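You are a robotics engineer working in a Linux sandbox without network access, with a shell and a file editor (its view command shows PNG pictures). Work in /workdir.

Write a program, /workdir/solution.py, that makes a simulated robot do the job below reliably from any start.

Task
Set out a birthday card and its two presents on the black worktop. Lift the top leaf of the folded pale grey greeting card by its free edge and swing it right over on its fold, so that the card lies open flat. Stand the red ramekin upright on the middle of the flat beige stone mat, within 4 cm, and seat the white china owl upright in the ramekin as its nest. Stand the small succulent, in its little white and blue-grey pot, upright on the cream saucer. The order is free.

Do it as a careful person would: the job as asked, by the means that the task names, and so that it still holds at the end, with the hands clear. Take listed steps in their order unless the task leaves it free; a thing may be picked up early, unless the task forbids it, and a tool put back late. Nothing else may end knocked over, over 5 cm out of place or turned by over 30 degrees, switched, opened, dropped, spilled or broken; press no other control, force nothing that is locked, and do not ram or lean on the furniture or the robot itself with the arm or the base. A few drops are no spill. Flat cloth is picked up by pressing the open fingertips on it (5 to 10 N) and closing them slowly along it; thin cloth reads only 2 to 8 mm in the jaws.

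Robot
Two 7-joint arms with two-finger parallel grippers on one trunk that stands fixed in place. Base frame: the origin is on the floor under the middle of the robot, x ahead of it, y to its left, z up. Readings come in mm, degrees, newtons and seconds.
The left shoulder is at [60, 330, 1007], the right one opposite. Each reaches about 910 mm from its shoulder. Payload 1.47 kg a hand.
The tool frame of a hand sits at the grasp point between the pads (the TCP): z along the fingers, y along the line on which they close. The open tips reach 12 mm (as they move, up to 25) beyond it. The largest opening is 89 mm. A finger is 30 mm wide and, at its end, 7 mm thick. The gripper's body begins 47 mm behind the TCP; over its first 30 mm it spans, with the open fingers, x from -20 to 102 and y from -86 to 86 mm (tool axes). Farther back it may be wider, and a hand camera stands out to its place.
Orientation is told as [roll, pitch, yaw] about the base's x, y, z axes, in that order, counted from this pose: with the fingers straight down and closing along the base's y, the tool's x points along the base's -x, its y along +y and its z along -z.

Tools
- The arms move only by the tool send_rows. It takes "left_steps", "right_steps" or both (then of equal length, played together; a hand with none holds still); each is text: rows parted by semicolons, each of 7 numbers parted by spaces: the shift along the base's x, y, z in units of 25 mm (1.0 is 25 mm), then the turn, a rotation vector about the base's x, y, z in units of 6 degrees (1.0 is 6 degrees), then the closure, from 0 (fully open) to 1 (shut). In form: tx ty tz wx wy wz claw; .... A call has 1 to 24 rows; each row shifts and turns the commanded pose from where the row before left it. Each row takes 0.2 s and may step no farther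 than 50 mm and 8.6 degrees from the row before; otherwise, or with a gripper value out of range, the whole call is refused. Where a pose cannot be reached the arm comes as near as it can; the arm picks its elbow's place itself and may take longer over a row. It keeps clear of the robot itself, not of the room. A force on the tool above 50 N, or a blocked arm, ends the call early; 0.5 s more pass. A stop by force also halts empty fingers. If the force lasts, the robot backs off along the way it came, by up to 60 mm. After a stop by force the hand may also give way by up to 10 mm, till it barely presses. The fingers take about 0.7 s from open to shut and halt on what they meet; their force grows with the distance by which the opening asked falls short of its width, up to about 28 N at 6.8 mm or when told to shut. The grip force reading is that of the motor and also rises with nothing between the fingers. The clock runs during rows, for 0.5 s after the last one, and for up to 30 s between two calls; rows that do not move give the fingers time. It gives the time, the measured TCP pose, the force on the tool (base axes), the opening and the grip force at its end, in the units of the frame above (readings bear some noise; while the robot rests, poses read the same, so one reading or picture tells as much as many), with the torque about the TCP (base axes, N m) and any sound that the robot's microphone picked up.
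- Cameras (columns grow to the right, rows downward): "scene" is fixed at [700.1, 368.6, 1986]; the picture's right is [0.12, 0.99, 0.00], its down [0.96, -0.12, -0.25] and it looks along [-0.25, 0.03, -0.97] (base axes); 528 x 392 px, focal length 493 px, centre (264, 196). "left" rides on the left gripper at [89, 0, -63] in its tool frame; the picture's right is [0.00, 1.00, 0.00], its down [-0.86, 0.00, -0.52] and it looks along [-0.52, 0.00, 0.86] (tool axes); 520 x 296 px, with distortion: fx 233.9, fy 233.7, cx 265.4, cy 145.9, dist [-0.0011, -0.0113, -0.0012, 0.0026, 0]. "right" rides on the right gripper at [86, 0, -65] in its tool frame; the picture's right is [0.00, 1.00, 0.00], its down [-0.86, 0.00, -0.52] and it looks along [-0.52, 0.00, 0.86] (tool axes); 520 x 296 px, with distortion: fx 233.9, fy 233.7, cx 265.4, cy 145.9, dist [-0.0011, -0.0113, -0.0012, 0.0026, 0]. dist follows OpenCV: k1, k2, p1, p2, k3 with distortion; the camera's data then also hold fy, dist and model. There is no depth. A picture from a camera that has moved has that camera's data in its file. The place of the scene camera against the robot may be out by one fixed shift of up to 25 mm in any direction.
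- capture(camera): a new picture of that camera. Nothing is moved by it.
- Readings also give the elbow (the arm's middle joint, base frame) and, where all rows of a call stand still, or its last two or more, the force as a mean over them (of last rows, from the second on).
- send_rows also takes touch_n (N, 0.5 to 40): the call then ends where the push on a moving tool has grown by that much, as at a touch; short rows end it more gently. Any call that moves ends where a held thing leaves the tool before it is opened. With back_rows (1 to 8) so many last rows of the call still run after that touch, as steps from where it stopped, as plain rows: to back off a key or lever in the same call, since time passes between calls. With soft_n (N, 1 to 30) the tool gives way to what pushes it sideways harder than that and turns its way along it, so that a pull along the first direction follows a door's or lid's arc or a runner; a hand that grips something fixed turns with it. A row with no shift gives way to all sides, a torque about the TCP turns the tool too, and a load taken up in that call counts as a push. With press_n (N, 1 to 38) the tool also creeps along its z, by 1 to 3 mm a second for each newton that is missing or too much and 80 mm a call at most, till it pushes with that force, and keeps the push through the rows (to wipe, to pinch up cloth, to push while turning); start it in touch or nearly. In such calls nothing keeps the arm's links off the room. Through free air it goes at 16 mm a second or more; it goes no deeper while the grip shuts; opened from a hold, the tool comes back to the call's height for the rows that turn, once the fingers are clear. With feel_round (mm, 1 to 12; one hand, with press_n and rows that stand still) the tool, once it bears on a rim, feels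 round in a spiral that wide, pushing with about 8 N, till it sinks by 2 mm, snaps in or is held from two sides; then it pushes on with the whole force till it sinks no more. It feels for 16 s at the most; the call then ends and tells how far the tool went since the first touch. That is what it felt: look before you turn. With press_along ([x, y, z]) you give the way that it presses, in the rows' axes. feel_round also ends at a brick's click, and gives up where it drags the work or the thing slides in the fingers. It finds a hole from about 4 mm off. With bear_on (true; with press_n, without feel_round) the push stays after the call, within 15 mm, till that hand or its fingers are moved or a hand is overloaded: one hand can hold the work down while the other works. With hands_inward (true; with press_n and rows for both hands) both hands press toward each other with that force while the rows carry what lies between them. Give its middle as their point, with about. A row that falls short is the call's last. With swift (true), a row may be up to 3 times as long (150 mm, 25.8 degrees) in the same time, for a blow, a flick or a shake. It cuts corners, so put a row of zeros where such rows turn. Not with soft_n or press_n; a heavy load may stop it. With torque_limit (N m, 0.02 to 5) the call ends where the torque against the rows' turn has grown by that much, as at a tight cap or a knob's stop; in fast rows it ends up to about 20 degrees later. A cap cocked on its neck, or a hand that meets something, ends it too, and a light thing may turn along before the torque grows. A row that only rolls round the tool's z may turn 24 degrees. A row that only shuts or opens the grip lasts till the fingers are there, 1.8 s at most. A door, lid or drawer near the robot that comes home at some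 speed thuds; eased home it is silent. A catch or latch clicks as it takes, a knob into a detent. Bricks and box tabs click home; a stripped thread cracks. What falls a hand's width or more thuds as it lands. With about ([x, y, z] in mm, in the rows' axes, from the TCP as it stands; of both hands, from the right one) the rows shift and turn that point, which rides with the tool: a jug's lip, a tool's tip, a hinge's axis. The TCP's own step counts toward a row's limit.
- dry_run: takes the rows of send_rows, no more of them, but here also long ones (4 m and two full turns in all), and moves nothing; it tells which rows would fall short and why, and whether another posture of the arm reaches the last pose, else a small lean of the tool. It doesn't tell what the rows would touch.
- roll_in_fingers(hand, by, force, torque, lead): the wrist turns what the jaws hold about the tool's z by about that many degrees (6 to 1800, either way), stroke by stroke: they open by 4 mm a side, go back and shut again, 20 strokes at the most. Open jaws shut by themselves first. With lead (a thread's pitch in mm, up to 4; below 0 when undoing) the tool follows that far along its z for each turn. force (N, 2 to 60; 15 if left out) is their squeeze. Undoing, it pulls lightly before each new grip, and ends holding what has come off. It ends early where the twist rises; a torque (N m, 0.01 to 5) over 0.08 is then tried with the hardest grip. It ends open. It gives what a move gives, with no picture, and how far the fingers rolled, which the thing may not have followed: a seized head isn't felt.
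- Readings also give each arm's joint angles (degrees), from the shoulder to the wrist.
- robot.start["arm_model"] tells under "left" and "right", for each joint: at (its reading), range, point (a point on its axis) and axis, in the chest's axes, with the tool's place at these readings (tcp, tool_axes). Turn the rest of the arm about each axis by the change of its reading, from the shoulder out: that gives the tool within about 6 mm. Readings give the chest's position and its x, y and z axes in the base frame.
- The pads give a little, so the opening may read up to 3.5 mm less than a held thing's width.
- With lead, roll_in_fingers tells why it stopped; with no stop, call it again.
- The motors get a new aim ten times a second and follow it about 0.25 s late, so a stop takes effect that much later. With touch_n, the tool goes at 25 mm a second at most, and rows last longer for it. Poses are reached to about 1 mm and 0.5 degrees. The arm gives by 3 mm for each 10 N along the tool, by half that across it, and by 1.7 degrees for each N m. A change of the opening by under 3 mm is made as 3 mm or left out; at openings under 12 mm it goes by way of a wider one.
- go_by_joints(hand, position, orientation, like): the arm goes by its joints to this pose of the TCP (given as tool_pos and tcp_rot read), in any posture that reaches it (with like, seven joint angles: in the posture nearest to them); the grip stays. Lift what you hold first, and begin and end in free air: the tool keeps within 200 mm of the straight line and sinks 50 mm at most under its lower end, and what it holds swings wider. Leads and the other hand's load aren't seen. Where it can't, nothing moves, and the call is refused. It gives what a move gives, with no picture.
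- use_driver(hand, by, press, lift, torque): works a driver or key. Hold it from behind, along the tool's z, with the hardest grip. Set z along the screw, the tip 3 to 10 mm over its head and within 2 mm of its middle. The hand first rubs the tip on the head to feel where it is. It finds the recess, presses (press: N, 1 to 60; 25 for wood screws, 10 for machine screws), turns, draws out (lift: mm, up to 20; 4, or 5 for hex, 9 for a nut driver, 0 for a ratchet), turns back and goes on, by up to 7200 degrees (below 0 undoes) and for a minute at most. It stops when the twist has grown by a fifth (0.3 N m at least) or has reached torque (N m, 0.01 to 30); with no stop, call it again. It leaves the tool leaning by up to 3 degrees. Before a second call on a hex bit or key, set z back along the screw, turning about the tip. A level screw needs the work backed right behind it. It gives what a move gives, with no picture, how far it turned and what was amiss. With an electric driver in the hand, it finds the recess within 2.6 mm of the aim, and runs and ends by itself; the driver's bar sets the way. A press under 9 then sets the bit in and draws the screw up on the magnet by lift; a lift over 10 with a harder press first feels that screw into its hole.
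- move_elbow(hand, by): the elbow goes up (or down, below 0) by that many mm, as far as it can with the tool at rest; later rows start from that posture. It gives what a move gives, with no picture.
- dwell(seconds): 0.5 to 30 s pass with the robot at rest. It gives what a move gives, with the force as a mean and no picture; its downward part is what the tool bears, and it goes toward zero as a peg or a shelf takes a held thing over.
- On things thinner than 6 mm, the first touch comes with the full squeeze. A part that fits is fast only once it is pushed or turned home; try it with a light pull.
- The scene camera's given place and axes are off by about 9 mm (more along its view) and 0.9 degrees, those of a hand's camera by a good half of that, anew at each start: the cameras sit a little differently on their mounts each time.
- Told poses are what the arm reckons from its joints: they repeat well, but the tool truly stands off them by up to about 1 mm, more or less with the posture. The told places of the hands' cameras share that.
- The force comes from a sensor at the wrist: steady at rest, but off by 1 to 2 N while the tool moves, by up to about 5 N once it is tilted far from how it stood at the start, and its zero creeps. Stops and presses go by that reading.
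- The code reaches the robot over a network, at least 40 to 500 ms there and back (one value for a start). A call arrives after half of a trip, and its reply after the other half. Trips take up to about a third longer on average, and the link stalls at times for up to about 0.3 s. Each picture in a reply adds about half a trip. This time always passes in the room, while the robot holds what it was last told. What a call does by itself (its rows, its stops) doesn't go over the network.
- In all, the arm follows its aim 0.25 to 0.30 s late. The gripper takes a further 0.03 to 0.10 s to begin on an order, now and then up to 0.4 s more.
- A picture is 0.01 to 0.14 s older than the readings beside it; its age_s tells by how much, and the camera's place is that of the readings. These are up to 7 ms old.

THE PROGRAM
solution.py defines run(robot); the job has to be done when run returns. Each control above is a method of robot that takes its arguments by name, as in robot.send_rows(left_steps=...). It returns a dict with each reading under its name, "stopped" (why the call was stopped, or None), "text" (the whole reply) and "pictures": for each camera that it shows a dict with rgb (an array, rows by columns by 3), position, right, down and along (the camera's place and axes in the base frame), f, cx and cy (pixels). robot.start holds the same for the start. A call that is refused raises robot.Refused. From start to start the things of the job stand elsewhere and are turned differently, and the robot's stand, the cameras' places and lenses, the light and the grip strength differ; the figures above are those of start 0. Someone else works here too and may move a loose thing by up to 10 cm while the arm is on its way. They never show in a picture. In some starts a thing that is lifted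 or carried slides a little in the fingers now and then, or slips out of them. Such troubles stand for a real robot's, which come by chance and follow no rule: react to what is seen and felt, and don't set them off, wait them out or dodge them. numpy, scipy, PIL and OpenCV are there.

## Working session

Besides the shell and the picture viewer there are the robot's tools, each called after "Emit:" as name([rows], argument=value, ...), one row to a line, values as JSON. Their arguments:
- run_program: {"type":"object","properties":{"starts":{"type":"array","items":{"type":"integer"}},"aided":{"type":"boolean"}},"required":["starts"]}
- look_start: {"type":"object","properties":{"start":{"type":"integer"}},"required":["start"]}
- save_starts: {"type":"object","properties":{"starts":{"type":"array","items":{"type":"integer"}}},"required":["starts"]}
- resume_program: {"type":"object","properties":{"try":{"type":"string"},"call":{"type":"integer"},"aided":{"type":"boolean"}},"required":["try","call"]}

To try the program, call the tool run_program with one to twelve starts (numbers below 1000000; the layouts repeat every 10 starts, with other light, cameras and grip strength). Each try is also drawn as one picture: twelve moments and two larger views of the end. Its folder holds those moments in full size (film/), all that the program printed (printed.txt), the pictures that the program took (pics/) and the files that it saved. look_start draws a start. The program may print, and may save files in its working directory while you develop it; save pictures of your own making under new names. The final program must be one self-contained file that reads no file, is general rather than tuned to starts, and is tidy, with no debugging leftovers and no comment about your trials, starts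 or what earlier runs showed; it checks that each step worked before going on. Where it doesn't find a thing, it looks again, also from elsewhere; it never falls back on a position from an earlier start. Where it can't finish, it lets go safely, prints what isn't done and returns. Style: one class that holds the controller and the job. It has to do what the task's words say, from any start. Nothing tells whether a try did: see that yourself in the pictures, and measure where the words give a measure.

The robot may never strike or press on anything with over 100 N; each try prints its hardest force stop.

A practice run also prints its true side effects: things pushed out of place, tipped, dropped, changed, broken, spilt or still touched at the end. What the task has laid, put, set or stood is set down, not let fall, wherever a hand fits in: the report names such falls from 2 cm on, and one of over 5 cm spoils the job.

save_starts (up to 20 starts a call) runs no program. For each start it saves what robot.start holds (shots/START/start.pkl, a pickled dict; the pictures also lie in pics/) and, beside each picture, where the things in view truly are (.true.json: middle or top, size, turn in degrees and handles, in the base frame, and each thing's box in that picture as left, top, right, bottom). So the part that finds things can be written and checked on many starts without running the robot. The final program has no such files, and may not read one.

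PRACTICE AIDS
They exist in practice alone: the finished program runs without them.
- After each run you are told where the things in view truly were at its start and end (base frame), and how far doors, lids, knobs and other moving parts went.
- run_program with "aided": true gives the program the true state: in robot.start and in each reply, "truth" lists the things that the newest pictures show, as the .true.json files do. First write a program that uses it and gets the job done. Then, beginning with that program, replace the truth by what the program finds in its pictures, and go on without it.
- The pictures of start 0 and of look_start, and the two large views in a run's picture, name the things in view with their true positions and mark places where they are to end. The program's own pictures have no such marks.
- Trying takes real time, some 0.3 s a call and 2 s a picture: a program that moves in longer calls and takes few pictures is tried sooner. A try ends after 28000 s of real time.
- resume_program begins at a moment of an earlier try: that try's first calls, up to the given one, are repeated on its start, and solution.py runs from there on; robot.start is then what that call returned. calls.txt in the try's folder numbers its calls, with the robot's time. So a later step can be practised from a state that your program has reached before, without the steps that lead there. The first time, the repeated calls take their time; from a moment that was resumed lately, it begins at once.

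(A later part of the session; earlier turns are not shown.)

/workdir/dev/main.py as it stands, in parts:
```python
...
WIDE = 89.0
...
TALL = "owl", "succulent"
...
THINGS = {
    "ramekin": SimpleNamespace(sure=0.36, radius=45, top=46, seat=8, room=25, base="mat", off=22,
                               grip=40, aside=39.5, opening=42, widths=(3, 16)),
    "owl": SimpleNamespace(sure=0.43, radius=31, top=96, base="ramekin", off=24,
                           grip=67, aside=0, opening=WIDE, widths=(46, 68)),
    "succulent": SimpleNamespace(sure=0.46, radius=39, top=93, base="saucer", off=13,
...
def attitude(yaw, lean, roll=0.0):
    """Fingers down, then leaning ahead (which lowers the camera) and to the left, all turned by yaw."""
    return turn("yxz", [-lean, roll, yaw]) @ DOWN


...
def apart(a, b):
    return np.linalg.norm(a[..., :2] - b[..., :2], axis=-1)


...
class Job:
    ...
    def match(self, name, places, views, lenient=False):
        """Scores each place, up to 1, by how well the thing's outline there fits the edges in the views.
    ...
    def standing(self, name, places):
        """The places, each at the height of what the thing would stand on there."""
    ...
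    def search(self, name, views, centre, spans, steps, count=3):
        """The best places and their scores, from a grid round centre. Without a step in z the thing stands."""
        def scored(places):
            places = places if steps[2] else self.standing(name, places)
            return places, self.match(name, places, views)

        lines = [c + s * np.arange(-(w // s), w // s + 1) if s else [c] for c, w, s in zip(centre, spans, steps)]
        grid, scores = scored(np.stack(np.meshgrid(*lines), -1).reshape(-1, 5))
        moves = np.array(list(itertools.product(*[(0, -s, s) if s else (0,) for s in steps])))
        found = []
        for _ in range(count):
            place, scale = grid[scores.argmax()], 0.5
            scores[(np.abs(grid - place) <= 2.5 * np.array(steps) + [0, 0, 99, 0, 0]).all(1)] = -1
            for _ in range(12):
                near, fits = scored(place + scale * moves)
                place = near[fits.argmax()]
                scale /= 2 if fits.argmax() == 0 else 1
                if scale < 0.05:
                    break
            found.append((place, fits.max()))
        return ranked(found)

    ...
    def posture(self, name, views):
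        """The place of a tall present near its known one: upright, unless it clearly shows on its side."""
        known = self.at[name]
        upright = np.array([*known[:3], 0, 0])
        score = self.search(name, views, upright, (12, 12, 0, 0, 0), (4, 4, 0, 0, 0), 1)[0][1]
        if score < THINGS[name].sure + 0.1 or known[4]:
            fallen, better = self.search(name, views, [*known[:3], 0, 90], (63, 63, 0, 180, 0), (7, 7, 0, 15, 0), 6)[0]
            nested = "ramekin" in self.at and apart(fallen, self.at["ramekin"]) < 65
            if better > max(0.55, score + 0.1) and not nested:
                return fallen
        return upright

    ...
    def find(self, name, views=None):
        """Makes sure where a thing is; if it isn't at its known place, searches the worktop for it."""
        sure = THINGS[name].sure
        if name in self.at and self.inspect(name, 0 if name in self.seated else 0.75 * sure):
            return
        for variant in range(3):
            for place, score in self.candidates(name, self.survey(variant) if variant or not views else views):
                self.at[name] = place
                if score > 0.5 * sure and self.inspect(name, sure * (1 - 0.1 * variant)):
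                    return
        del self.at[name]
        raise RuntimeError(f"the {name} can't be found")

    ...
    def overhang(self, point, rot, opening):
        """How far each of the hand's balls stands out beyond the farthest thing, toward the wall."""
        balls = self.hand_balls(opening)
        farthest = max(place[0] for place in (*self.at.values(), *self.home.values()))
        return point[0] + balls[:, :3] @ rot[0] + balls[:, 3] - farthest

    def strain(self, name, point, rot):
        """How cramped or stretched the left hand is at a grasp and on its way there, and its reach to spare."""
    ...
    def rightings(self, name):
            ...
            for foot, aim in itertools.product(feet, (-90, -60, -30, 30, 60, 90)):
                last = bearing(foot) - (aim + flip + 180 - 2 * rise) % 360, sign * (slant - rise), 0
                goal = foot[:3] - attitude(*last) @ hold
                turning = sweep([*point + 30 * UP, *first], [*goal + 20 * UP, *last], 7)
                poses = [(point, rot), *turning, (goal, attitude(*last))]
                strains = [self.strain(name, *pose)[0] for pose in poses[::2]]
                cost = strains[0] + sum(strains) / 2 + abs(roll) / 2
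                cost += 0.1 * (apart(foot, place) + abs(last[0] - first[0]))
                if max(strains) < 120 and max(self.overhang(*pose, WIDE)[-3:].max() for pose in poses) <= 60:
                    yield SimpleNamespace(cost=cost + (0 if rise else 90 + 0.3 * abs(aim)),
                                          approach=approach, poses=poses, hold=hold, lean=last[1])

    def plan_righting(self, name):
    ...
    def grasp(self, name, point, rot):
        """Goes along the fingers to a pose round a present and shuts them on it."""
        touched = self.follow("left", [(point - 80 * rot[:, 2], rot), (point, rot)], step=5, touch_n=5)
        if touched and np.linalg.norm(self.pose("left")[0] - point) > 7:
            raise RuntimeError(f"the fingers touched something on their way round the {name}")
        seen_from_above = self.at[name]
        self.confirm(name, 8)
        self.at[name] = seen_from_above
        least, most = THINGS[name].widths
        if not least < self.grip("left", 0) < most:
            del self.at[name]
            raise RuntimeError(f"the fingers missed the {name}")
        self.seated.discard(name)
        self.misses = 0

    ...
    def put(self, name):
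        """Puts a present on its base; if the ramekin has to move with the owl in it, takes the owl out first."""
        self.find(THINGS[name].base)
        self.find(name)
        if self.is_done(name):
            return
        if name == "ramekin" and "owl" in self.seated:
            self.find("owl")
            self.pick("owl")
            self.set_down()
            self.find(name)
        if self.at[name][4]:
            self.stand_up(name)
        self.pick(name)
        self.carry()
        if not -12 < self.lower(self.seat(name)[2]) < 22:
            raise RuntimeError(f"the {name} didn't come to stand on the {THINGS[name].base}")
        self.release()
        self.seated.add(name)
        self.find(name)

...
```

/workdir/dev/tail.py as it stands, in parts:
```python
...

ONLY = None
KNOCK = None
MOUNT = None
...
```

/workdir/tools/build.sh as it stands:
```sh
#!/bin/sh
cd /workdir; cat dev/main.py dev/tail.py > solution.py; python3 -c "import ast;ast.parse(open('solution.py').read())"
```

Emit:
run_program(starts=[136,135,134,138], aided=true)

```text
start 136: the program ran to its end; ended at 655 s after 364 calls; force stops 0; side effects: owl tipped; picture: runs/028_start136/film.png
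truly, at the start (base frame, mm): greeting card back leaf middle [450.0, 195.0, 951.0], turned to 31.9 degrees (shut 0.0, open 180.0); ramekin middle [433.0, 464.0, 933.0], turned -164.0 degrees; stone plant mat middle [342.0, 651.0, 914.0], turned -159.0 degrees; white china owl middle [558.0, 452.0, 958.0], turned 159.0 degrees; ramekin top [433.0, 464.0, 918.0], turned -164.0 degrees; small succulent middle [704.0, 395.0, 956.0], turned 90.0 degrees; saucer top [661.0, 237.0, 916.0], turned 34.0 degrees; greeting card middle [450.0, 207.0, 910.0], turned 0.0 degrees; front left hob knob middle [410.0, -205.0, 862.0], turned to 0.0 degrees (shut 0.0, open -270.0)
truly, at the end (base frame, mm): greeting card back leaf middle [450.0, 195.0, 951.0], turned to 31.9 degrees (shut 0.0, open 180.0); ramekin middle [343.0, 653.0, 941.0], turned -125.0 degrees; stone plant mat middle [342.0, 651.0, 914.0], turned -159.0 degrees; white china owl middle [540.0, 296.0, 940.0], turned -61.0 degrees; ramekin top [343.0, 653.0, 926.0], turned -125.0 degrees; small succulent middle [704.0, 395.0, 956.0], turned 90.0 degrees; saucer top [661.0, 237.0, 916.0], turned 34.0 degrees; greeting card middle [450.0, 207.0, 910.0], turned 0.0 degrees; rear right hob knob middle [410.0, -345.0, 862.0], turned to 0.0 degrees (shut 0.0, open -270.0); rear left hob knob middle [410.0, -275.0, 862.0], turned to 0.0 degrees (shut 0.0, open -270.0); front right hob knob middle [410.0, -415.0, 862.0], turned to 0.0 degrees (shut 0.0, open -270.0); front left hob knob middle [410.0, -205.0, 862.0], turned to 0.0 degrees (shut 0.0, open -270.0); scone middle [738.0, -318.0, 985.0]; saucer middle [661.0, 237.0, 920.0], turned 34.0 degrees; top left oven knob middle [410.0, -505.0, 862.0], turned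 to 0.0 degrees (shut 0.0, open 270.0); scone middle [793.0, -383.0, 1064.0]
truly, parts that move: greeting card back leaf turns from 0 (shut) to 180 (open) degrees: 31.9 at the start, 31.9 to 31.9 on the way, 31.9 at the end; front left hob knob turns from 0 (shut) to -270 (open) degrees: 0 at the start, 0 to 0 on the way, 0 at the end; rear right hob knob turns from 0 (shut) to -270 (open) degrees: 0 at the start, 0 to 0 on the way, 0 at the end; rear left hob knob turns from 0 (shut) to -270 (open) degrees: 0 at the start, 0 to 0 on the way, 0 at the end; front right hob knob turns from 0 (shut) to -270 (open) degrees: 0 at the start, 0 to 0 on the way, 0 at the end; top left oven knob turns from 0 (shut) to 270 (open) degrees: 0 at the start, 0 to 0 on the way, 0 at the end; bottom left oven knob turns from 0 (shut) to 270 (open) degrees: 0 at the start, 0 to 0 on the way, 0 at the end; left unit top drawer slides from 0 (shut) to 420 (open) mm: 0 at the start, 0 to 0 on the way, 0 at the end
Trouble: the owl is no longer where it was
Trouble: the owl lies on its side
Trouble: the owl lies on its side
Trouble: the owl lies on its side
Trouble: the owl lies on its side
Trouble: the owl lies on its side
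Not done: the owl in the ramekin

start 135: the program ran to its end; ended at 459 s after 272 calls; force stops 0; side effects: owl tipped; picture: runs/028_start135/film.png
truly, at the start (base frame, mm): greeting card back leaf middle [400.0, 245.0, 951.0], turned to 31.9 degrees (shut 0.0, open 180.0); ramekin middle [426.0, 489.0, 933.0], turned -63.0 degrees; stone plant mat middle [341.0, 723.0, 914.0], turned 77.0 degrees; white china owl middle [616.0, 523.0, 958.0], turned -104.0 degrees; ramekin top [426.0, 489.0, 918.0], turned -63.0 degrees; small succulent middle [669.0, 416.0, 956.0], turned -179.0 degrees; saucer top [657.0, 211.0, 916.0], turned -172.0 degrees; greeting card middle [400.0, 257.0, 910.0], turned 0.0 degrees; front left hob knob middle [360.0, -155.0, 862.0], turned to 0.0 degrees (shut 0.0, open -270.0); saucer middle [657.0, 211.0, 920.0], turned -172.0 degrees; rear left hob knob middle [360.0, -225.0, 862.0], turned to 0.0 degrees (shut 0.0, open -270.0); rear right hob knob middle [360.0, -295.0, 862.0], turned to 0.0 degrees (shut 0.0, open -270.0); grey butter dish cover middle [765.0, -158.0, 1010.0], turned -88.0 degrees
truly, at the end (base frame, mm): greeting card back leaf middle [400.0, 245.0, 951.0], turned to 31.9 degrees (shut 0.0, open 180.0); ramekin middle [341.0, 722.0, 941.0], turned -63.0 degrees; stone plant mat middle [341.0, 723.0, 914.0], turned 77.0 degrees; white china owl middle [499.0, 449.0, 940.0], turned -168.0 degrees; ramekin top [341.0, 722.0, 926.0], turned -63.0 degrees; small succulent middle [669.0, 414.0, 956.0], turned -178.0 degrees; saucer top [657.0, 211.0, 916.0], turned -172.0 degrees; greeting card middle [400.0, 257.0, 910.0], turned 0.0 degrees; scone middle [743.0, -333.0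, 1064.0]; scone middle [688.0, -268.0, 985.0]; scone middle [729.0, -296.0, 1024.0]; front right hob knob middle [360.0, -365.0, 862.0], turned to 0.0 degrees (shut 0.0, open -270.0); rear right hob knob middle [360.0, -295.0, 862.0], turned to 0.0 degrees (shut 0.0, open -270.0); scone middle [728.0, -336.0, 985.0]; rear left hob knob middle [360.0, -225.0, 862.0], turned to 0.0 degrees (shut 0.0, open -270.0); scone middle [754.0, -374.0, 1024.0]
truly, parts that move: greeting card back leaf turns from 0 (shut) to 180 (open) degrees: 31.9 at the start, 31.9 to 31.9 on the way, 31.9 at the end; front left hob knob turns from 0 (shut) to -270 (open) degrees: 0 at the start, 0 to 0 on the way, 0 at the end; rear left hob knob turns from 0 (shut) to -270 (open) degrees: 0 at the start, 0 to 0 on the way, 0 at the end; rear right hob knob turns from 0 (shut) to -270 (open) degrees: 0 at the start, 0 to 0 on the way, 0 at the end; front right hob knob turns from 0 (shut) to -270 (open) degrees: 0 at the start, 0 to 0 on the way, 0 at the end; top left oven knob turns from 0 (shut) to 270 (open) degrees: 0 at the start, 0 to 0 on the way, 0 at the end; star lamp button slides from 0 (shut) to 4 (open) mm: -0 at the start, -0 to -0 on the way, -0 at the end; left unit top drawer slides from 0 (shut) to 420 (open) mm: 0 at the start, 0 to 0 on the way, 0 at the end
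Trouble: the fingers touched something on their way round the owl
Trouble: the owl is no longer where it was
Trouble: the owl is no longer where it was
Trouble: the owl is no longer where it was
Trouble: the owl is no longer where it was
Trouble: the owl is no longer where it was
Not done: the owl in the ramekin

start 134: the program ran to its end; ended at 188 s after 114 calls; force stops 0; side effects: none; picture: runs/028_start134/film.png
truly, at the start (base frame, mm): greeting card back leaf middle [400.0, 195.0, 951.0], turned to 31.9 degrees (shut 0.0, open 180.0); ramekin middle [454.0, 468.0, 933.0], turned 129.0 degrees; stone plant mat middle [570.0, 798.0, 914.0], turned 15.0 degrees; white china owl middle [644.0, 514.0, 958.0], turned 93.0 degrees; ramekin top [454.0, 468.0, 918.0], turned 129.0 degrees; small succulent middle [537.0, 212.0, 956.0], turned -53.0 degrees; saucer top [525.0, 13.0, 916.0], turned -11.0 degrees; saucer middle [525.0, 13.0, 920.0], turned -11.0 degrees; greeting card middle [400.0, 207.0, 910.0], turned 0.0 degrees; front left hob knob middle [360.0, -205.0, 862.0], turned to 0.0 degrees (shut 0.0, open -270.0); rear left hob knob middle [360.0, -275.0, 862.0], turned to 0.0 degrees (shut 0.0, open -270.0)
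truly, at the end (base frame, mm): greeting card back leaf middle [400.0, 195.0, 951.0], turned to 31.9 degrees (shut 0.0, open 180.0); ramekin middle [571.0, 795.0, 941.0], turned 112.0 degrees; stone plant mat middle [570.0, 798.0, 914.0], turned 15.0 degrees; white china owl middle [570.0, 795.0, 974.0], turned 105.0 degrees; small succulent middle [537.0, 212.0, 956.0], turned -53.0 degrees; saucer top [525.0, 13.0, 916.0], turned -11.0 degrees; greeting card middle [400.0, 207.0, 910.0], turned 0.0 degrees; scone middle [688.0, -318.0, 985.0]; scone middle [743.0, -383.0, 1064.0]; scone middle [729.0, -346.0, 1024.0]; rear right hob knob middle [360.0, -345.0, 862.0], turned to 0.0 degrees (shut 0.0, open -270.0); rear left hob knob middle [360.0, -275.0, 862.0], turned to 0.0 degrees (shut 0.0, open -270.0); front right hob knob middle [360.0, -415.0, 862.0], turned to 0.0 degrees (shut 0.0, open -270.0); scone middle [728.0, -386.0, 985.0]; front left hob knob middle [360.0, -205.0, 862.0], turned to 0.0 degrees (shut 0.0, open -270.0); scone middle [754.0, -424.0, 1024.0]
truly, parts that move: greeting card back leaf turns from 0 (shut) to 180 (open) degrees: 31.9 at the start, 31.9 to 31.9 on the way, 31.9 at the end; front left hob knob turns from 0 (shut) to -270 (open) degrees: 0 at the start, 0 to 0 on the way, 0 at the end; rear left hob knob turns from 0 (shut) to -270 (open) degrees: 0 at the start, 0 to 0 on the way, 0 at the end; rear right hob knob turns from 0 (shut) to -270 (open) degrees: 0 at the start, 0 to 0 on the way, 0 at the end; front right hob knob turns from 0 (shut) to -270 (open) degrees: 0 at the start, 0 to 0 on the way, 0 at the end
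All done.

start 138: the program ran to its end; ended at 303 s after 153 calls; force stops 0; side effects: none; picture: runs/028_start138/film.png
truly, at the start (base frame, mm): greeting card back leaf middle [400.0, 195.0, 951.0], turned to 31.9 degrees (shut 0.0, open 180.0); ramekin middle [365.0, 375.0, 933.0], turned 75.0 degrees; stone plant mat middle [604.0, 716.0, 914.0], turned -110.0 degrees; white china owl middle [673.0, 504.0, 958.0], turned -84.0 degrees; ramekin top [365.0, 375.0, 918.0], turned 75.0 degrees; small succulent middle [568.0, 341.0, 956.0], turned 21.0 degrees; saucer top [675.0, 107.0, 916.0], turned 39.0 degrees; greeting card middle [400.0, 207.0, 910.0], turned 0.0 degrees; front left hob knob middle [360.0, -205.0, 862.0], turned to 0.0 degrees (shut 0.0, open -270.0)
truly, at the end (base frame, mm): greeting card back leaf middle [400.0, 195.0, 951.0], turned to 31.9 degrees (shut 0.0, open 180.0); ramekin middle [601.0, 715.0, 941.0], turned 72.0 degrees; stone plant mat middle [604.0, 716.0, 914.0], turned -110.0 degrees; white china owl middle [601.0, 717.0, 974.0], turned -16.0 degrees; small succulent middle [568.0, 341.0, 956.0], turned 21.0 degrees; saucer top [675.0, 107.0, 916.0], turned 39.0 degrees; greeting card middle [400.0, 207.0, 910.0], turned 0.0 degrees; scone middle [688.0, -318.0, 985.0]; scone middle [743.0, -383.0, 1064.0]; scone middle [729.0, -346.0, 1024.0]; rear right hob knob middle [360.0, -345.0, 862.0], turned to 0.0 degrees (shut 0.0, open -270.0); rear left hob knob middle [360.0, -275.0, 862.0], turned to 0.0 degrees (shut 0.0, open -270.0); front right hob knob middle [360.0, -415.0, 862.0], turned to 0.0 degrees (shut 0.0, open -270.0); scone middle [728.0, -386.0, 985.0]; front left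 hob knob middle [360.0, -205.0, 862.0], turned to 0.0 degrees (shut 0.0, open -270.0); scone middle [754.0, -424.0, 1024.0]
truly, parts that move: greeting card back leaf turns from 0 (shut) to 180 (open) degrees: 31.9 at the start, 31.9 to 31.9 on the way, 31.9 at the end; front left hob knob turns from 0 (shut) to -270 (open) degrees: 0 at the start, 0 to 0 on the way, 0 at the end; rear right hob knob turns from 0 (shut) to -270 (open) degrees: 0 at the start, 0 to 0 on the way, 0 at the end; rear left hob knob turns from 0 (shut) to -270 (open) degrees: 0 at the start, 0 to 0 on the way, 0 at the end; front right hob knob turns from 0 (shut) to -270 (open) degrees: 0 at the start, 0 to 0 on the way, 0 at the end; left unit top drawer slides from 0 (shut) to 420 (open) mm: 0 at the start, 0 to 0 on the way, 0 at the end; star lamp button slides from 0 (shut) to 4 (open) mm: -0 at the start, -0 to -0 on the way, -0 at the end
All done.
```

```bash
cd /workdir; for s in 135 136; do echo == $s; grep "!! MOVED\|Trouble\|posture\|righting\|lower\|stop " runs/028_start$s/dbg.txt | sed "s/'name': 'white china owl', //; s/'size.*'tilt'/tilt/; s/stopped in row//; s/(left hand): the force//; s/, 'foot_top.*//" | cut -c1-190 | awk '/posture/{k=$3$4; if(k==p) next; p=k} {print}' | head -19; done; sed -n '/righting/,+6p' runs/028_start135/dbg.txt | grep "^#\|spot" | cut -c1-120 | head -12
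```

```text
== 135
!! MOVED owl [616.0, 523.0, 958.0] -104.0 -> [527.0, 452.0, 940.0] -3.0 t 78.2 tcp [624.8, 498.0, 1005.2]
!! MOVED owl [527.0, 452.0, 940.0] -3.0 -> [500.0, 450.0, 940.0] -167.0 t 80.8 tcp [624.8, 498.0, 1005.2]
    posture owl [498.4 446.5 910.  -83.4  90. ] 0.59 true {'centre': [500.0, 450.0, 940.0], tilt: 93
    posture owl [498.7 446.6 910.  -83.4  90. ] 0.58 true {'centre': [500.0, 450.0, 940.0], tilt: 93
    stop  8   [339.9, 682.2, 963.2] [0.4, -0.3, -1.2] [-0.03, 0.05, 0.0]
    lower ramekin 1.1 err [-1.4 -0.4 -0.9] F [0.4, -0.3, -1.2] w 7.1 tilt 3
    stop  22  [662.4, 408.0, 996.8] [0.3, 0.4, 1.5] [-0.04, 0.04, -0.02]
!! Trouble: the fingers touched something on their way round the owl
!! Trouble: the owl is no longer where it was
!! Trouble: the owl is no longer where it was
!! Trouble: the owl is no longer where it was
!! Trouble: the owl is no longer where it was
!! Trouble: the owl is no longer where it was
== 136
!! MOVED owl [558.0, 452.0, 958.0] 159.0 -> [536.0, 322.0, 940.0] -72.0 t 83.2 tcp [536.3, 446.0, 1005.1]
!! MOVED owl [536.0, 322.0, 940.0] -72.0 -> [547.0, 290.0, 940.0] -71.0 t 85.9 tcp [536.3, 445.9, 1005.1]
    stop  8   [334.9, 610.3, 963.2] [-0.2, -0.4, -1.6] [0.02, 0.02, 0.01]
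    lower ramekin 2.4 err [-0.1  0.6  0.4] F [-0.2, -0.4, -1.6] w 7.6 tilt 3
!! MOVED ramekin [339.0, 648.0, 941.0] -163.0 -> [363.0, 667.0, 941.0] -163.0 t 201.4 tcp [331.0, 640.4, 992.8]
!! Trouble: the owl is no longer where it was
    stop  9   [339.3, 613.9, 961.6] [0.0, -0.4, -1.5] [0.0, 0.02, 0.01]
    lower ramekin 0.9 err [ 0.9  0.3 -1.1] F [0.0, -0.4, -1.5] w 7.6 tilt 3
    posture owl [ 545.3  291.8  910.  -164.1   90. ] 0.62 true {'centre': [547.0, 290.0, 940.0], tilt: 93
righting owl [ 545.3  291.6  910.  -163.8   90. ] [([527.0, 286.0, 944.0], [0.0, -20.0, -164.0]), ([528.0, 283.0, 944.0], [0.0, -20.0, -155.0])] [2, 2, 0, 0, 0, 0, 0, 0, 0] 4.5s
    stop  8   [527.8, 283.2, 944.6] [0.4, -0.3, -0.8] [0.04, 0.07, -0.04]
    lower owl 0.7 err [-0.9  1.2 18.7] !! BIG F [0.4, -0.3, -0.8] w 56.0 tilt 93
    posture owl [ 544.3  292.1  910.  -160.3   90. ] 0.59 true {'centre': [546.0, 290.0, 940.0], tilt: 93
!! Trouble: the owl lies on its side
    posture owl [ 544.6  292.3  910.  -159.4   90. ] 0.6 true {'centre': [546.0, 290.0, 940.0], tilt: 93
righting owl [ 544.8  292.1  910.  -159.    90. ] [([527.0, 285.0, 944.0], [0.0, -20.0, -159.0]), ([528.0, 284.0, 944.0], [0.0, -20.0, -154.0])] [0, 0, 0, 0, 0, 0, 0, 0, 0] 4.3s
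    stop  3   [528.0, 284.3, 960.6] [0.6, -0.1, -2.8] [-0.03, 0.14, -0.04]
    lower owl 16.7 err [ 3.3  2.7 34.7] !! BIG F [0.6, -0.1, -2.8] w 55.2 tilt 93
    posture owl [ 540.   291.8  910.  -158.4   90. ] 0.64 true {'centre': [541.0, 290.0, 940.0], tilt: 93
```

```bash
cd /workdir; sed -n '/posture owl \[498.7/,/Trouble/p' runs/028_start135/dbg.txt | grep -B1 "spot owl\|posture\|cand owl" | grep -v "^--" | cut -c1-125 | grep -v "spot [smcr]" | head -50
```

```text
    posture owl [498.7 446.6 910.  -83.4  90. ] 0.58 true {'name': 'white china owl', 'centre': [500.0, 450.0, 940.0], 'size'
    spot owl seen 0.58 0.58 err [-1.5 -3.4 18. ] !! BIG  0.0s
#43 t=179.4 view<inspect<find<attempt [ 590.   415.  1141.9] j3 7.5
    spot owl seen 0.16 0.18 err [148.1 -40.6  18. ] !! BIG  0.1s
#44 t=182.2 view<inspect<find<attempt [ 589.7  427.9 1139.2] j3 10.2
    spot owl seen 0.06 0.09 err [148.1 -40.6  18. ] !! BIG  0.1s
#45 t=184.5 view<inspect<find<attempt [ 590.5  420.3 1140. ] j3 7.4
    spot owl seen 0.08 0.11 err [148.1 -40.6  18. ] !! BIG  0.1s
#46 t=186.3 view<inspect<find<attempt [ 590.4  413.1 1139.3] j3 6.0
    spot owl seen 0.09 0.18 err [180.  -42.5  18. ] !! BIG  0.1s
#47 t=188.8 view<inspect<find<attempt [ 589.6  426.8 1141. ] j3 8.6
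    spot owl no 0.03 0.12 err [180.  -42.5  18. ] !! BIG  0.2s
#48 t=191.3 view<inspect<find<attempt [ 590.3  418.5 1140. ] j3 5.9
    spot owl seen 0.07 0.15 err [180.  -42.5  18. ] !! BIG  0.3s
#49 t=193.9 view<inspect<find<attempt [ 590.3  425.2 1140.7] j3 3.7
    spot owl seen 0.1 0.21 err [177.8 -29.4  18. ] !! BIG  0.2s
#50 t=196.8 view<inspect<find<attempt [ 588.9  439.8 1139.3] j3 6.5
    spot owl seen 0.21 0.25 err [177.8 -29.4  18. ] !! BIG  0.2s
#51 t=199.2 view<inspect<find<attempt [ 590.6  431.6 1140.4] j3 3.8
    spot owl seen 0.19 0.29 err [177.8 -29.4  18. ] !! BIG  0.2s
#54 t=208.6 survey<find<attempt<overview [ 236.   524.9 1287.2] j3 -9.0
    cand owl [([499.0, 446.0], 0.52), ([757.0, 619.0], 0.35), ([755.0, 607.0], 0.31), ([683.0, 407.0], 0.3)] err [-1.2 -3.8 1
#55 t=224.0 view<inspect<find<attempt [ 474.5  447.7 1139. ] j3 3.9
    spot owl no 0.06 0.09 err [-1.2 -3.8 18. ] !! BIG  0.2s
#56 t=226.7 view<inspect<find<attempt [ 481.2  464.1 1141.2] j3 1.0
    spot owl no 0.09 0.13 err [-1.2 -3.8 18. ] !! BIG  0.3s
#57 t=229.4 view<inspect<find<attempt [ 476.4  453.9 1139.8] j3 2.6
    spot owl no 0.08 0.09 err [-1.2 -3.8 18. ] !! BIG  0.2s
#58 t=232.4 view<inspect<find<attempt [ 589.3  617.5 1132.8] j3 -5.1
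    spot owl seen 0.44 0.49 err [314.2  56.4  18. ] !! BIG !! JUMP 0.2s
#59 t=236.2 view<inspect<find<attempt [ 589.9  524.  1141. ] j3 2.0
    spot owl seen 0.26 0.37 err [314.2  56.4  18. ] !! BIG  0.2s
#60 t=238.7 view<inspect<find<attempt [ 590.   515.3 1140.1] j3 -1.4
    spot owl seen 0.29 0.29 err [314.2  56.4  18. ] !! BIG  0.3s
#61 t=241.4 view<inspect<find<attempt [ 590.3  604.8 1133.3] j3 -6.9
    spot owl no 0.18 0.2 err [255. 157.  18.] !! BIG  0.2s
#62 t=244.4 view<inspect<find<attempt [ 589.3  668.7 1113.1] j3 -1.2
    spot owl seen 0.51 0.51 err [317.   41.5  18. ] !! BIG !! JUMP 0.2s
#63 t=248.0 view<inspect<find<attempt [ 590.6  500.2 1139.3] j3 -2.9
    spot owl seen 0.15 0.15 err [317.   41.5  18. ] !! BIG  0.1s
#64 t=250.2 view<inspect<find<attempt [ 589.7  413.  1140.7] j3 -1.6
    spot owl seen 0.35 0.37 err [170.4 -46.2  18. ] !! BIG !! JUMP 0.2s
    load ramekin slid 0 h 20 err [-2.2 -0.2 -1.3] tilt 4 w 7.1 F [0.2, 0.2, -1.7]
    spot owl no 0.0 0.0 err [170.4 -46.2  18. ] !! BIG  0.1s
    spot owl no 0.0 0.0 err [171.4 -45.2  18. ] !! BIG  0.2s
    spot owl no 0.0 0.0 err [171.4 -45.2  18. ] !! BIG  0.1s
    spot owl no 0.0 0.0 err [171.4 -45.2  18. ] !! BIG  0.1s
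    spot owl seen 0.2 0.23 err [171.4 -45.2  18. ] !! BIG  0.4s
#78 t=299.7 view<inspect<find<put [ 588.9  410.4 1140.1] j3 2.4
    spot owl seen 0.32 0.35 err [171.4 -45.2  18. ] !! BIG  0.3s
```

```bash
cd /workdir; python3 - <<'E'
p='/workdir/dev/main.py'; s=open(p).read()
def rep(a,b):
    global s
    assert s.count(a)==1,(s.count(a),a)
    s=s.replace(a,b)
rep('''            del self.at[name]
            raise RuntimeError(f"the fingers missed''','''            raise RuntimeError(f"the fingers missed''')
rep('''        self.find(THINGS[name].base)
        self.find(name)
''','''        if self.misses > 1:
            self.at.pop(name, None)
        self.find(THINGS[name].base)
        self.find(name)
''')
rep('''        """Puts a present on its base; if the ramekin has to move with the owl in it, takes the owl out first."""
''','''        """Puts a present on its base. If grasps keep missing, it is sought afresh; a ramekin is emptied first."""
''')
rep('''        """The best places and their scores, from a grid round centre. Without a step in z the thing stands."""
        def scored(places):
            places = places if steps[2] else self.standing(name, places)
            return places, self.match(name, places, views)
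''','''        """The best places and their scores, from a grid round centre. Without a step in z the thing stands."""
        taken = [self.at[other] for other in TALL if name in TALL and other != name and other in self.at]

        def scored(places):
            places = places if steps[2] else self.standing(name, places)
            return places, self.match(name, places, views) - sum(apart(places, place) < 45 for place in taken)
''')
rep("if better > max(0.55, score + 0.1) and not nested:","if better > max(0.48 if known[4] else 0.55, score + 0.1) and not nested:")
rep('''                if max(strains) < 120 and max(self.overhang(*pose, WIDE)[-3:].max() for pose in poses) <= 60:
                    yield SimpleNamespace(cost=cost + (0 if rise else 90 + 0.3 * abs(aim)),
                                          approach=approach, poses=poses, hold=hold, lean=last[1])
''','''                if not rise:
                    cost += 90 + 0.3 * abs(aim) + 2 * self.strain(name, goal, attitude(last[0], sign * 40))[0]
                if max(strains) < 120 and max(self.overhang(*pose, WIDE)[-3:].max() for pose in poses) <= 60:
                    yield SimpleNamespace(cost=cost, approach=approach, poses=poses, hold=hold, lean=last[1])
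''')
open(p,'w').write(s)
E
sh tools/build.sh; sed -i "s/^KNOCK = None/KNOCK = ('owl', None)/; s/^ONLY = None/ONLY = ['ramekin', 'owl']/" solution.py; awk 'length>120 {print FILENAME": "FNR": "length}' dev/main.py
```

```text
(no output)
```

Emit:
run_program(starts=[136,135,140,143], aided=true)

```text
start 136: the program ran to its end; ended at 202 s after 105 calls; force stops 0; side effects: none; picture: runs/029_start136/film.png
truly, at the start (base frame, mm): greeting card back leaf middle [450.0, 195.0, 951.0], turned to 31.9 degrees (shut 0.0, open 180.0); ramekin middle [433.0, 464.0, 933.0], turned -164.0 degrees; stone plant mat middle [342.0, 651.0, 914.0], turned -159.0 degrees; white china owl middle [558.0, 452.0, 958.0], turned 159.0 degrees; ramekin top [433.0, 464.0, 918.0], turned -164.0 degrees; small succulent middle [704.0, 395.0, 956.0], turned 90.0 degrees; saucer top [661.0, 237.0, 916.0], turned 34.0 degrees; greeting card middle [450.0, 207.0, 910.0], turned 0.0 degrees; front left hob knob middle [410.0, -205.0, 862.0], turned to 0.0 degrees (shut 0.0, open -270.0)
truly, at the end (base frame, mm): greeting card back leaf middle [450.0, 195.0, 951.0], turned to 31.9 degrees (shut 0.0, open 180.0); ramekin middle [343.0, 652.0, 941.0], turned -157.0 degrees; stone plant mat middle [342.0, 651.0, 914.0], turned -159.0 degrees; white china owl middle [343.0, 650.0, 974.0], turned -175.0 degrees; small succulent middle [704.0, 395.0, 956.0], turned 90.0 degrees; saucer top [661.0, 237.0, 916.0], turned 34.0 degrees; greeting card middle [450.0, 207.0, 910.0], turned 0.0 degrees; rear right hob knob middle [410.0, -345.0, 862.0], turned to 0.0 degrees (shut 0.0, open -270.0); rear left hob knob middle [410.0, -275.0, 862.0], turned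 to 0.0 degrees (shut 0.0, open -270.0); front right hob knob middle [410.0, -415.0, 862.0], turned to 0.0 degrees (shut 0.0, open -270.0); front left hob knob middle [410.0, -205.0, 862.0], turned to 0.0 degrees (shut 0.0, open -270.0); scone middle [738.0, -318.0, 985.0]; saucer middle [661.0, 237.0, 920.0], turned 34.0 degrees; top left oven knob middle [410.0, -505.0, 862.0], turned to 0.0 degrees (shut 0.0, open 270.0); scone middle [793.0, -383.0, 1064.0]; scone middle [779.0, -346.0, 1024.0]
truly, parts that move: greeting card back leaf turns from 0 (shut) to 180 (open) degrees: 31.9 at the start, 31.9 to 31.9 on the way, 31.9 at the end; front left hob knob turns from 0 (shut) to -270 (open) degrees: 0 at the start, 0 to 0 on the way, 0 at the end; rear right hob knob turns from 0 (shut) to -270 (open) degrees: 0 at the start, 0 to 0 on the way, 0 at the end; rear left hob knob turns from 0 (shut) to -270 (open) degrees: 0 at the start, 0 to 0 on the way, 0 at the end; front right hob knob turns from 0 (shut) to -270 (open) degrees: 0 at the start, 0 to 0 on the way, 0 at the end; top left oven knob turns from 0 (shut) to 270 (open) degrees: 0 at the start, 0 to 0 on the way, 0 at the end; bottom left oven knob turns from 0 (shut) to 270 (open) degrees: 0 at the start, 0 to 0 on the way, 0 at the end; left unit top drawer slides from 0 (shut) to 420 (open) mm: 0 at the start, 0 to 0 on the way, 0 at the end
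All done.

start 135: the program ran to its end; ended at 325 s after 163 calls; force stops 0; side effects: none; picture: runs/029_start135/film.png
truly, at the start (base frame, mm): greeting card back leaf middle [400.0, 245.0, 951.0], turned to 31.9 degrees (shut 0.0, open 180.0); ramekin middle [426.0, 489.0, 933.0], turned -63.0 degrees; stone plant mat middle [341.0, 723.0, 914.0], turned 77.0 degrees; white china owl middle [616.0, 523.0, 958.0], turned -104.0 degrees; ramekin top [426.0, 489.0, 918.0], turned -63.0 degrees; small succulent middle [669.0, 416.0, 956.0], turned -179.0 degrees; saucer top [657.0, 211.0, 916.0], turned -172.0 degrees; greeting card middle [400.0, 257.0, 910.0], turned 0.0 degrees; front left hob knob middle [360.0, -155.0, 862.0], turned to 0.0 degrees (shut 0.0, open -270.0); saucer middle [657.0, 211.0, 920.0], turned -172.0 degrees; rear left hob knob middle [360.0, -225.0, 862.0], turned to 0.0 degrees (shut 0.0, open -270.0); rear right hob knob middle [360.0, -295.0, 862.0], turned to 0.0 degrees (shut 0.0, open -270.0); grey butter dish cover middle [765.0, -158.0, 1010.0], turned -88.0 degrees
truly, at the end (base frame, mm): greeting card back leaf middle [400.0, 245.0, 951.0], turned to 31.9 degrees (shut 0.0, open 180.0); ramekin middle [340.0, 722.0, 941.0], turned -63.0 degrees; stone plant mat middle [341.0, 723.0, 914.0], turned 77.0 degrees; white china owl middle [341.0, 722.0, 974.0], turned 139.0 degrees; small succulent middle [670.0, 414.0, 956.0], turned -178.0 degrees; saucer top [657.0, 211.0, 916.0], turned -172.0 degrees; greeting card middle [400.0, 257.0, 910.0], turned 0.0 degrees; scone middle [743.0, -333.0, 1064.0]; scone middle [688.0, -268.0, 985.0]; scone middle [729.0, -296.0, 1024.0]; front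 right hob knob middle [360.0, -365.0, 862.0], turned to 0.0 degrees (shut 0.0, open -270.0); rear right hob knob middle [360.0, -295.0, 862.0], turned to 0.0 degrees (shut 0.0, open -270.0); scone middle [728.0, -336.0, 985.0]; rear left hob knob middle [360.0, -225.0, 862.0], turned to 0.0 degrees (shut 0.0, open -270.0); scone middle [754.0, -374.0, 1024.0]; top left oven knob middle [360.0, -455.0, 862.0], turned to 0.0 degrees (shut 0.0, open 270.0)
truly, parts that move: greeting card back leaf turns from 0 (shut) to 180 (open) degrees: 31.9 at the start, 31.9 to 31.9 on the way, 31.9 at the end; front left hob knob turns from 0 (shut) to -270 (open) degrees: 0 at the start, 0 to 0 on the way, 0 at the end; rear left hob knob turns from 0 (shut) to -270 (open) degrees: 0 at the start, 0 to 0 on the way, 0 at the end; rear right hob knob turns from 0 (shut) to -270 (open) degrees: 0 at the start, 0 to 0 on the way, 0 at the end; front right hob knob turns from 0 (shut) to -270 (open) degrees: 0 at the start, 0 to 0 on the way, 0 at the end; top left oven knob turns from 0 (shut) to 270 (open) degrees: 0 at the start, 0 to 0 on the way, 0 at the end; star lamp button slides from 0 (shut) to 4 (open) mm: -0 at the start, -0 to -0 on the way, -0 at the end; left unit top drawer slides from 0 (shut) to 420 (open) mm: 0 at the start, 0 to 0 on the way, 0 at the end
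Trouble: the owl is no longer where it was
All done.

start 140: the program ran to its end; ended at 476 s after 216 calls; force stops 0; side effects: owl tipped; picture: runs/029_start140/film.png
truly, at the start (base frame, mm): greeting card back leaf middle [400.0, 195.0, 951.0], turned to 31.9 degrees (shut 0.0, open 180.0); ramekin middle [405.0, 435.0, 933.0], turned 44.0 degrees; stone plant mat middle [540.0, 748.0, 914.0], turned 1.0 degrees; white china owl middle [672.0, 416.0, 958.0], turned -82.0 degrees; ramekin top [405.0, 435.0, 918.0], turned 44.0 degrees; small succulent middle [560.0, 390.0, 956.0], turned -124.0 degrees; saucer top [682.0, 184.0, 916.0], turned 166.0 degrees; greeting card middle [400.0, 207.0, 910.0], turned 0.0 degrees; front left hob knob middle [360.0, -205.0, 862.0], turned to 0.0 degrees (shut 0.0, open -270.0); rear left hob knob middle [360.0, -275.0, 862.0], turned to 0.0 degrees (shut 0.0, open -270.0); two-tone candle jar middle [777.0, 561.0, 965.0], turned -90.0 degrees
truly, at the end (base frame, mm): greeting card back leaf middle [400.0, 195.0, 951.0], turned to 31.9 degrees (shut 0.0, open 180.0); ramekin middle [537.0, 746.0, 941.0], turned 55.0 degrees; stone plant mat middle [540.0, 748.0, 914.0], turned 1.0 degrees; white china owl middle [735.0, 459.0, 940.0], turned -54.0 degrees; ramekin top [537.0, 746.0, 926.0], turned 55.0 degrees; small succulent middle [560.0, 390.0, 956.0], turned -124.0 degrees; saucer top [682.0, 184.0, 916.0], turned 166.0 degrees; greeting card middle [400.0, 207.0, 910.0], turned 0.0 degrees; scone middle [688.0, -318.0, 985.0]; scone middle [743.0, -383.0, 1064.0]; scone middle [729.0, -346.0, 1024.0]; rear right hob knob middle [360.0, -345.0, 862.0], turned to 0.0 degrees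 (shut 0.0, open -270.0); rear left hob knob middle [360.0, -275.0, 862.0], turned to 0.0 degrees (shut 0.0, open -270.0); front right hob knob middle [360.0, -415.0, 862.0], turned to 0.0 degrees (shut 0.0, open -270.0); scone middle [728.0, -386.0, 985.0]; front left hob knob middle [360.0, -205.0, 862.0], turned to 0.0 degrees (shut 0.0, open -270.0)
truly, parts that move: greeting card back leaf turns from 0 (shut) to 180 (open) degrees: 31.9 at the start, 31.9 to 31.9 on the way, 31.9 at the end; front left hob knob turns from 0 (shut) to -270 (open) degrees: 0 at the start, 0 to 0 on the way, 0 at the end; rear left hob knob turns from 0 (shut) to -270 (open) degrees: 0 at the start, 0 to 0 on the way, 0 at the end; rear right hob knob turns from 0 (shut) to -270 (open) degrees: 0 at the start, 0 to 0 on the way, 0 at the end; front right hob knob turns from 0 (shut) to -270 (open) degrees: 0 at the start, 0 to 0 on the way, 0 at the end; left unit top drawer slides from 0 (shut) to 420 (open) mm: 0 at the start, 0 to 0 on the way, 0 at the end
Trouble: the hand touched something on its way to the owl
Trouble: the fingers touched something on their way round the owl
Trouble: the fingers touched something on their way round the owl
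Trouble: the fingers touched something on their way round the owl
Trouble: the fingers touched something on their way round the owl
Trouble: the fingers touched something on their way round the owl
Not done: the owl in the ramekin

start 143: the program ran to its end; ended at 395 s after 203 calls; force stops 0; side effects: none; picture: runs/029_start143/film.png
truly, at the start (base frame, mm): greeting card back leaf middle [350.0, 145.0, 951.0], turned to 31.9 degrees (shut 0.0, open 180.0); ramekin middle [326.0, 316.0, 933.0], turned 58.0 degrees; stone plant mat middle [464.0, 651.0, 914.0], turned 103.0 degrees; white china owl middle [631.0, 456.0, 958.0], turned -5.0 degrees; ramekin top [326.0, 316.0, 918.0], turned 58.0 degrees; small succulent middle [522.0, 316.0, 956.0], turned -113.0 degrees; saucer top [627.0, -34.0, 916.0], turned -95.0 degrees; rear left hob knob middle [310.0, -325.0, 862.0], turned to 0.0 degrees (shut 0.0, open -270.0); rear right hob knob middle [310.0, -395.0, 862.0], turned to 0.0 degrees (shut 0.0, open -270.0); front left hob knob middle [310.0, -255.0, 862.0], turned to 0.0 degrees (shut 0.0, open -270.0); front right hob knob middle [310.0, -465.0, 862.0], turned to 0.0 degrees (shut 0.0, open -270.0); scone middle [638.0, -368.0, 985.0]; top left oven knob middle [310.0, -555.0, 862.0], turned to 0.0 degrees (shut 0.0, open 270.0); scone middle [679.0, -396.0, 1024.0]; scone middle [693.0, -433.0, 1064.0]; greeting card middle [350.0, 157.0, 910.0], turned 0.0 degrees
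truly, at the end (base frame, mm): greeting card back leaf middle [350.0, 145.0, 951.0], turned to 31.9 degrees (shut 0.0, open 180.0); ramekin middle [463.0, 652.0, 941.0], turned 96.0 degrees; stone plant mat middle [464.0, 651.0, 914.0], turned 103.0 degrees; white china owl middle [460.0, 654.0, 974.0], turned 44.0 degrees; small succulent middle [521.0, 316.0, 956.0], turned -112.0 degrees; saucer top [627.0, -34.0, 916.0], turned -95.0 degrees; scone middle [638.0, -368.0, 985.0]; scone middle [679.0, -396.0, 1024.0]; scone middle [693.0, -433.0, 1064.0]; scone middle [678.0, -436.0, 985.0]; grey butter dish cover middle [715.0, -258.0, 1010.0], turned -88.0 degrees; scone middle [704.0, -474.0, 1024.0]; greeting card middle [350.0, 157.0, 910.0], turned 0.0 degrees; scone middle [718.0, -370.0, 985.0]; rear left hob knob middle [310.0, -325.0, 862.0], turned to 0.0 degrees (shut 0.0, open -270.0); grey butter dish middle [715.0, -258.0, 974.0], turned -88.0 degrees
truly, parts that move: greeting card back leaf turns from 0 (shut) to 180 (open) degrees: 31.9 at the start, 31.9 to 31.9 on the way, 31.9 at the end; rear left hob knob turns from 0 (shut) to -270 (open) degrees: 0 at the start, 0 to 0 on the way, 0 at the end; rear right hob knob turns from 0 (shut) to -270 (open) degrees: 0 at the start, 0 to 0 on the way, 0 at the end; front left hob knob turns from 0 (shut) to -270 (open) degrees: 0 at the start, 0 to 0 on the way, 0 at the end; front right hob knob turns from 0 (shut) to -270 (open) degrees: 0 at the start, 0 to 0 on the way, 0 at the end; top left oven knob turns from 0 (shut) to 270 (open) degrees: 0 at the start, 0 to 0 on the way, 0 at the end; left unit top drawer slides from 0 (shut) to 420 (open) mm: 0 at the start, 0 to 0 on the way, 0 at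 the end
Trouble: the fingers touched something on their way round the ramekin
Trouble: the fingers touched something on their way round the owl
Trouble: the owl slid in the fingers
All done.
```

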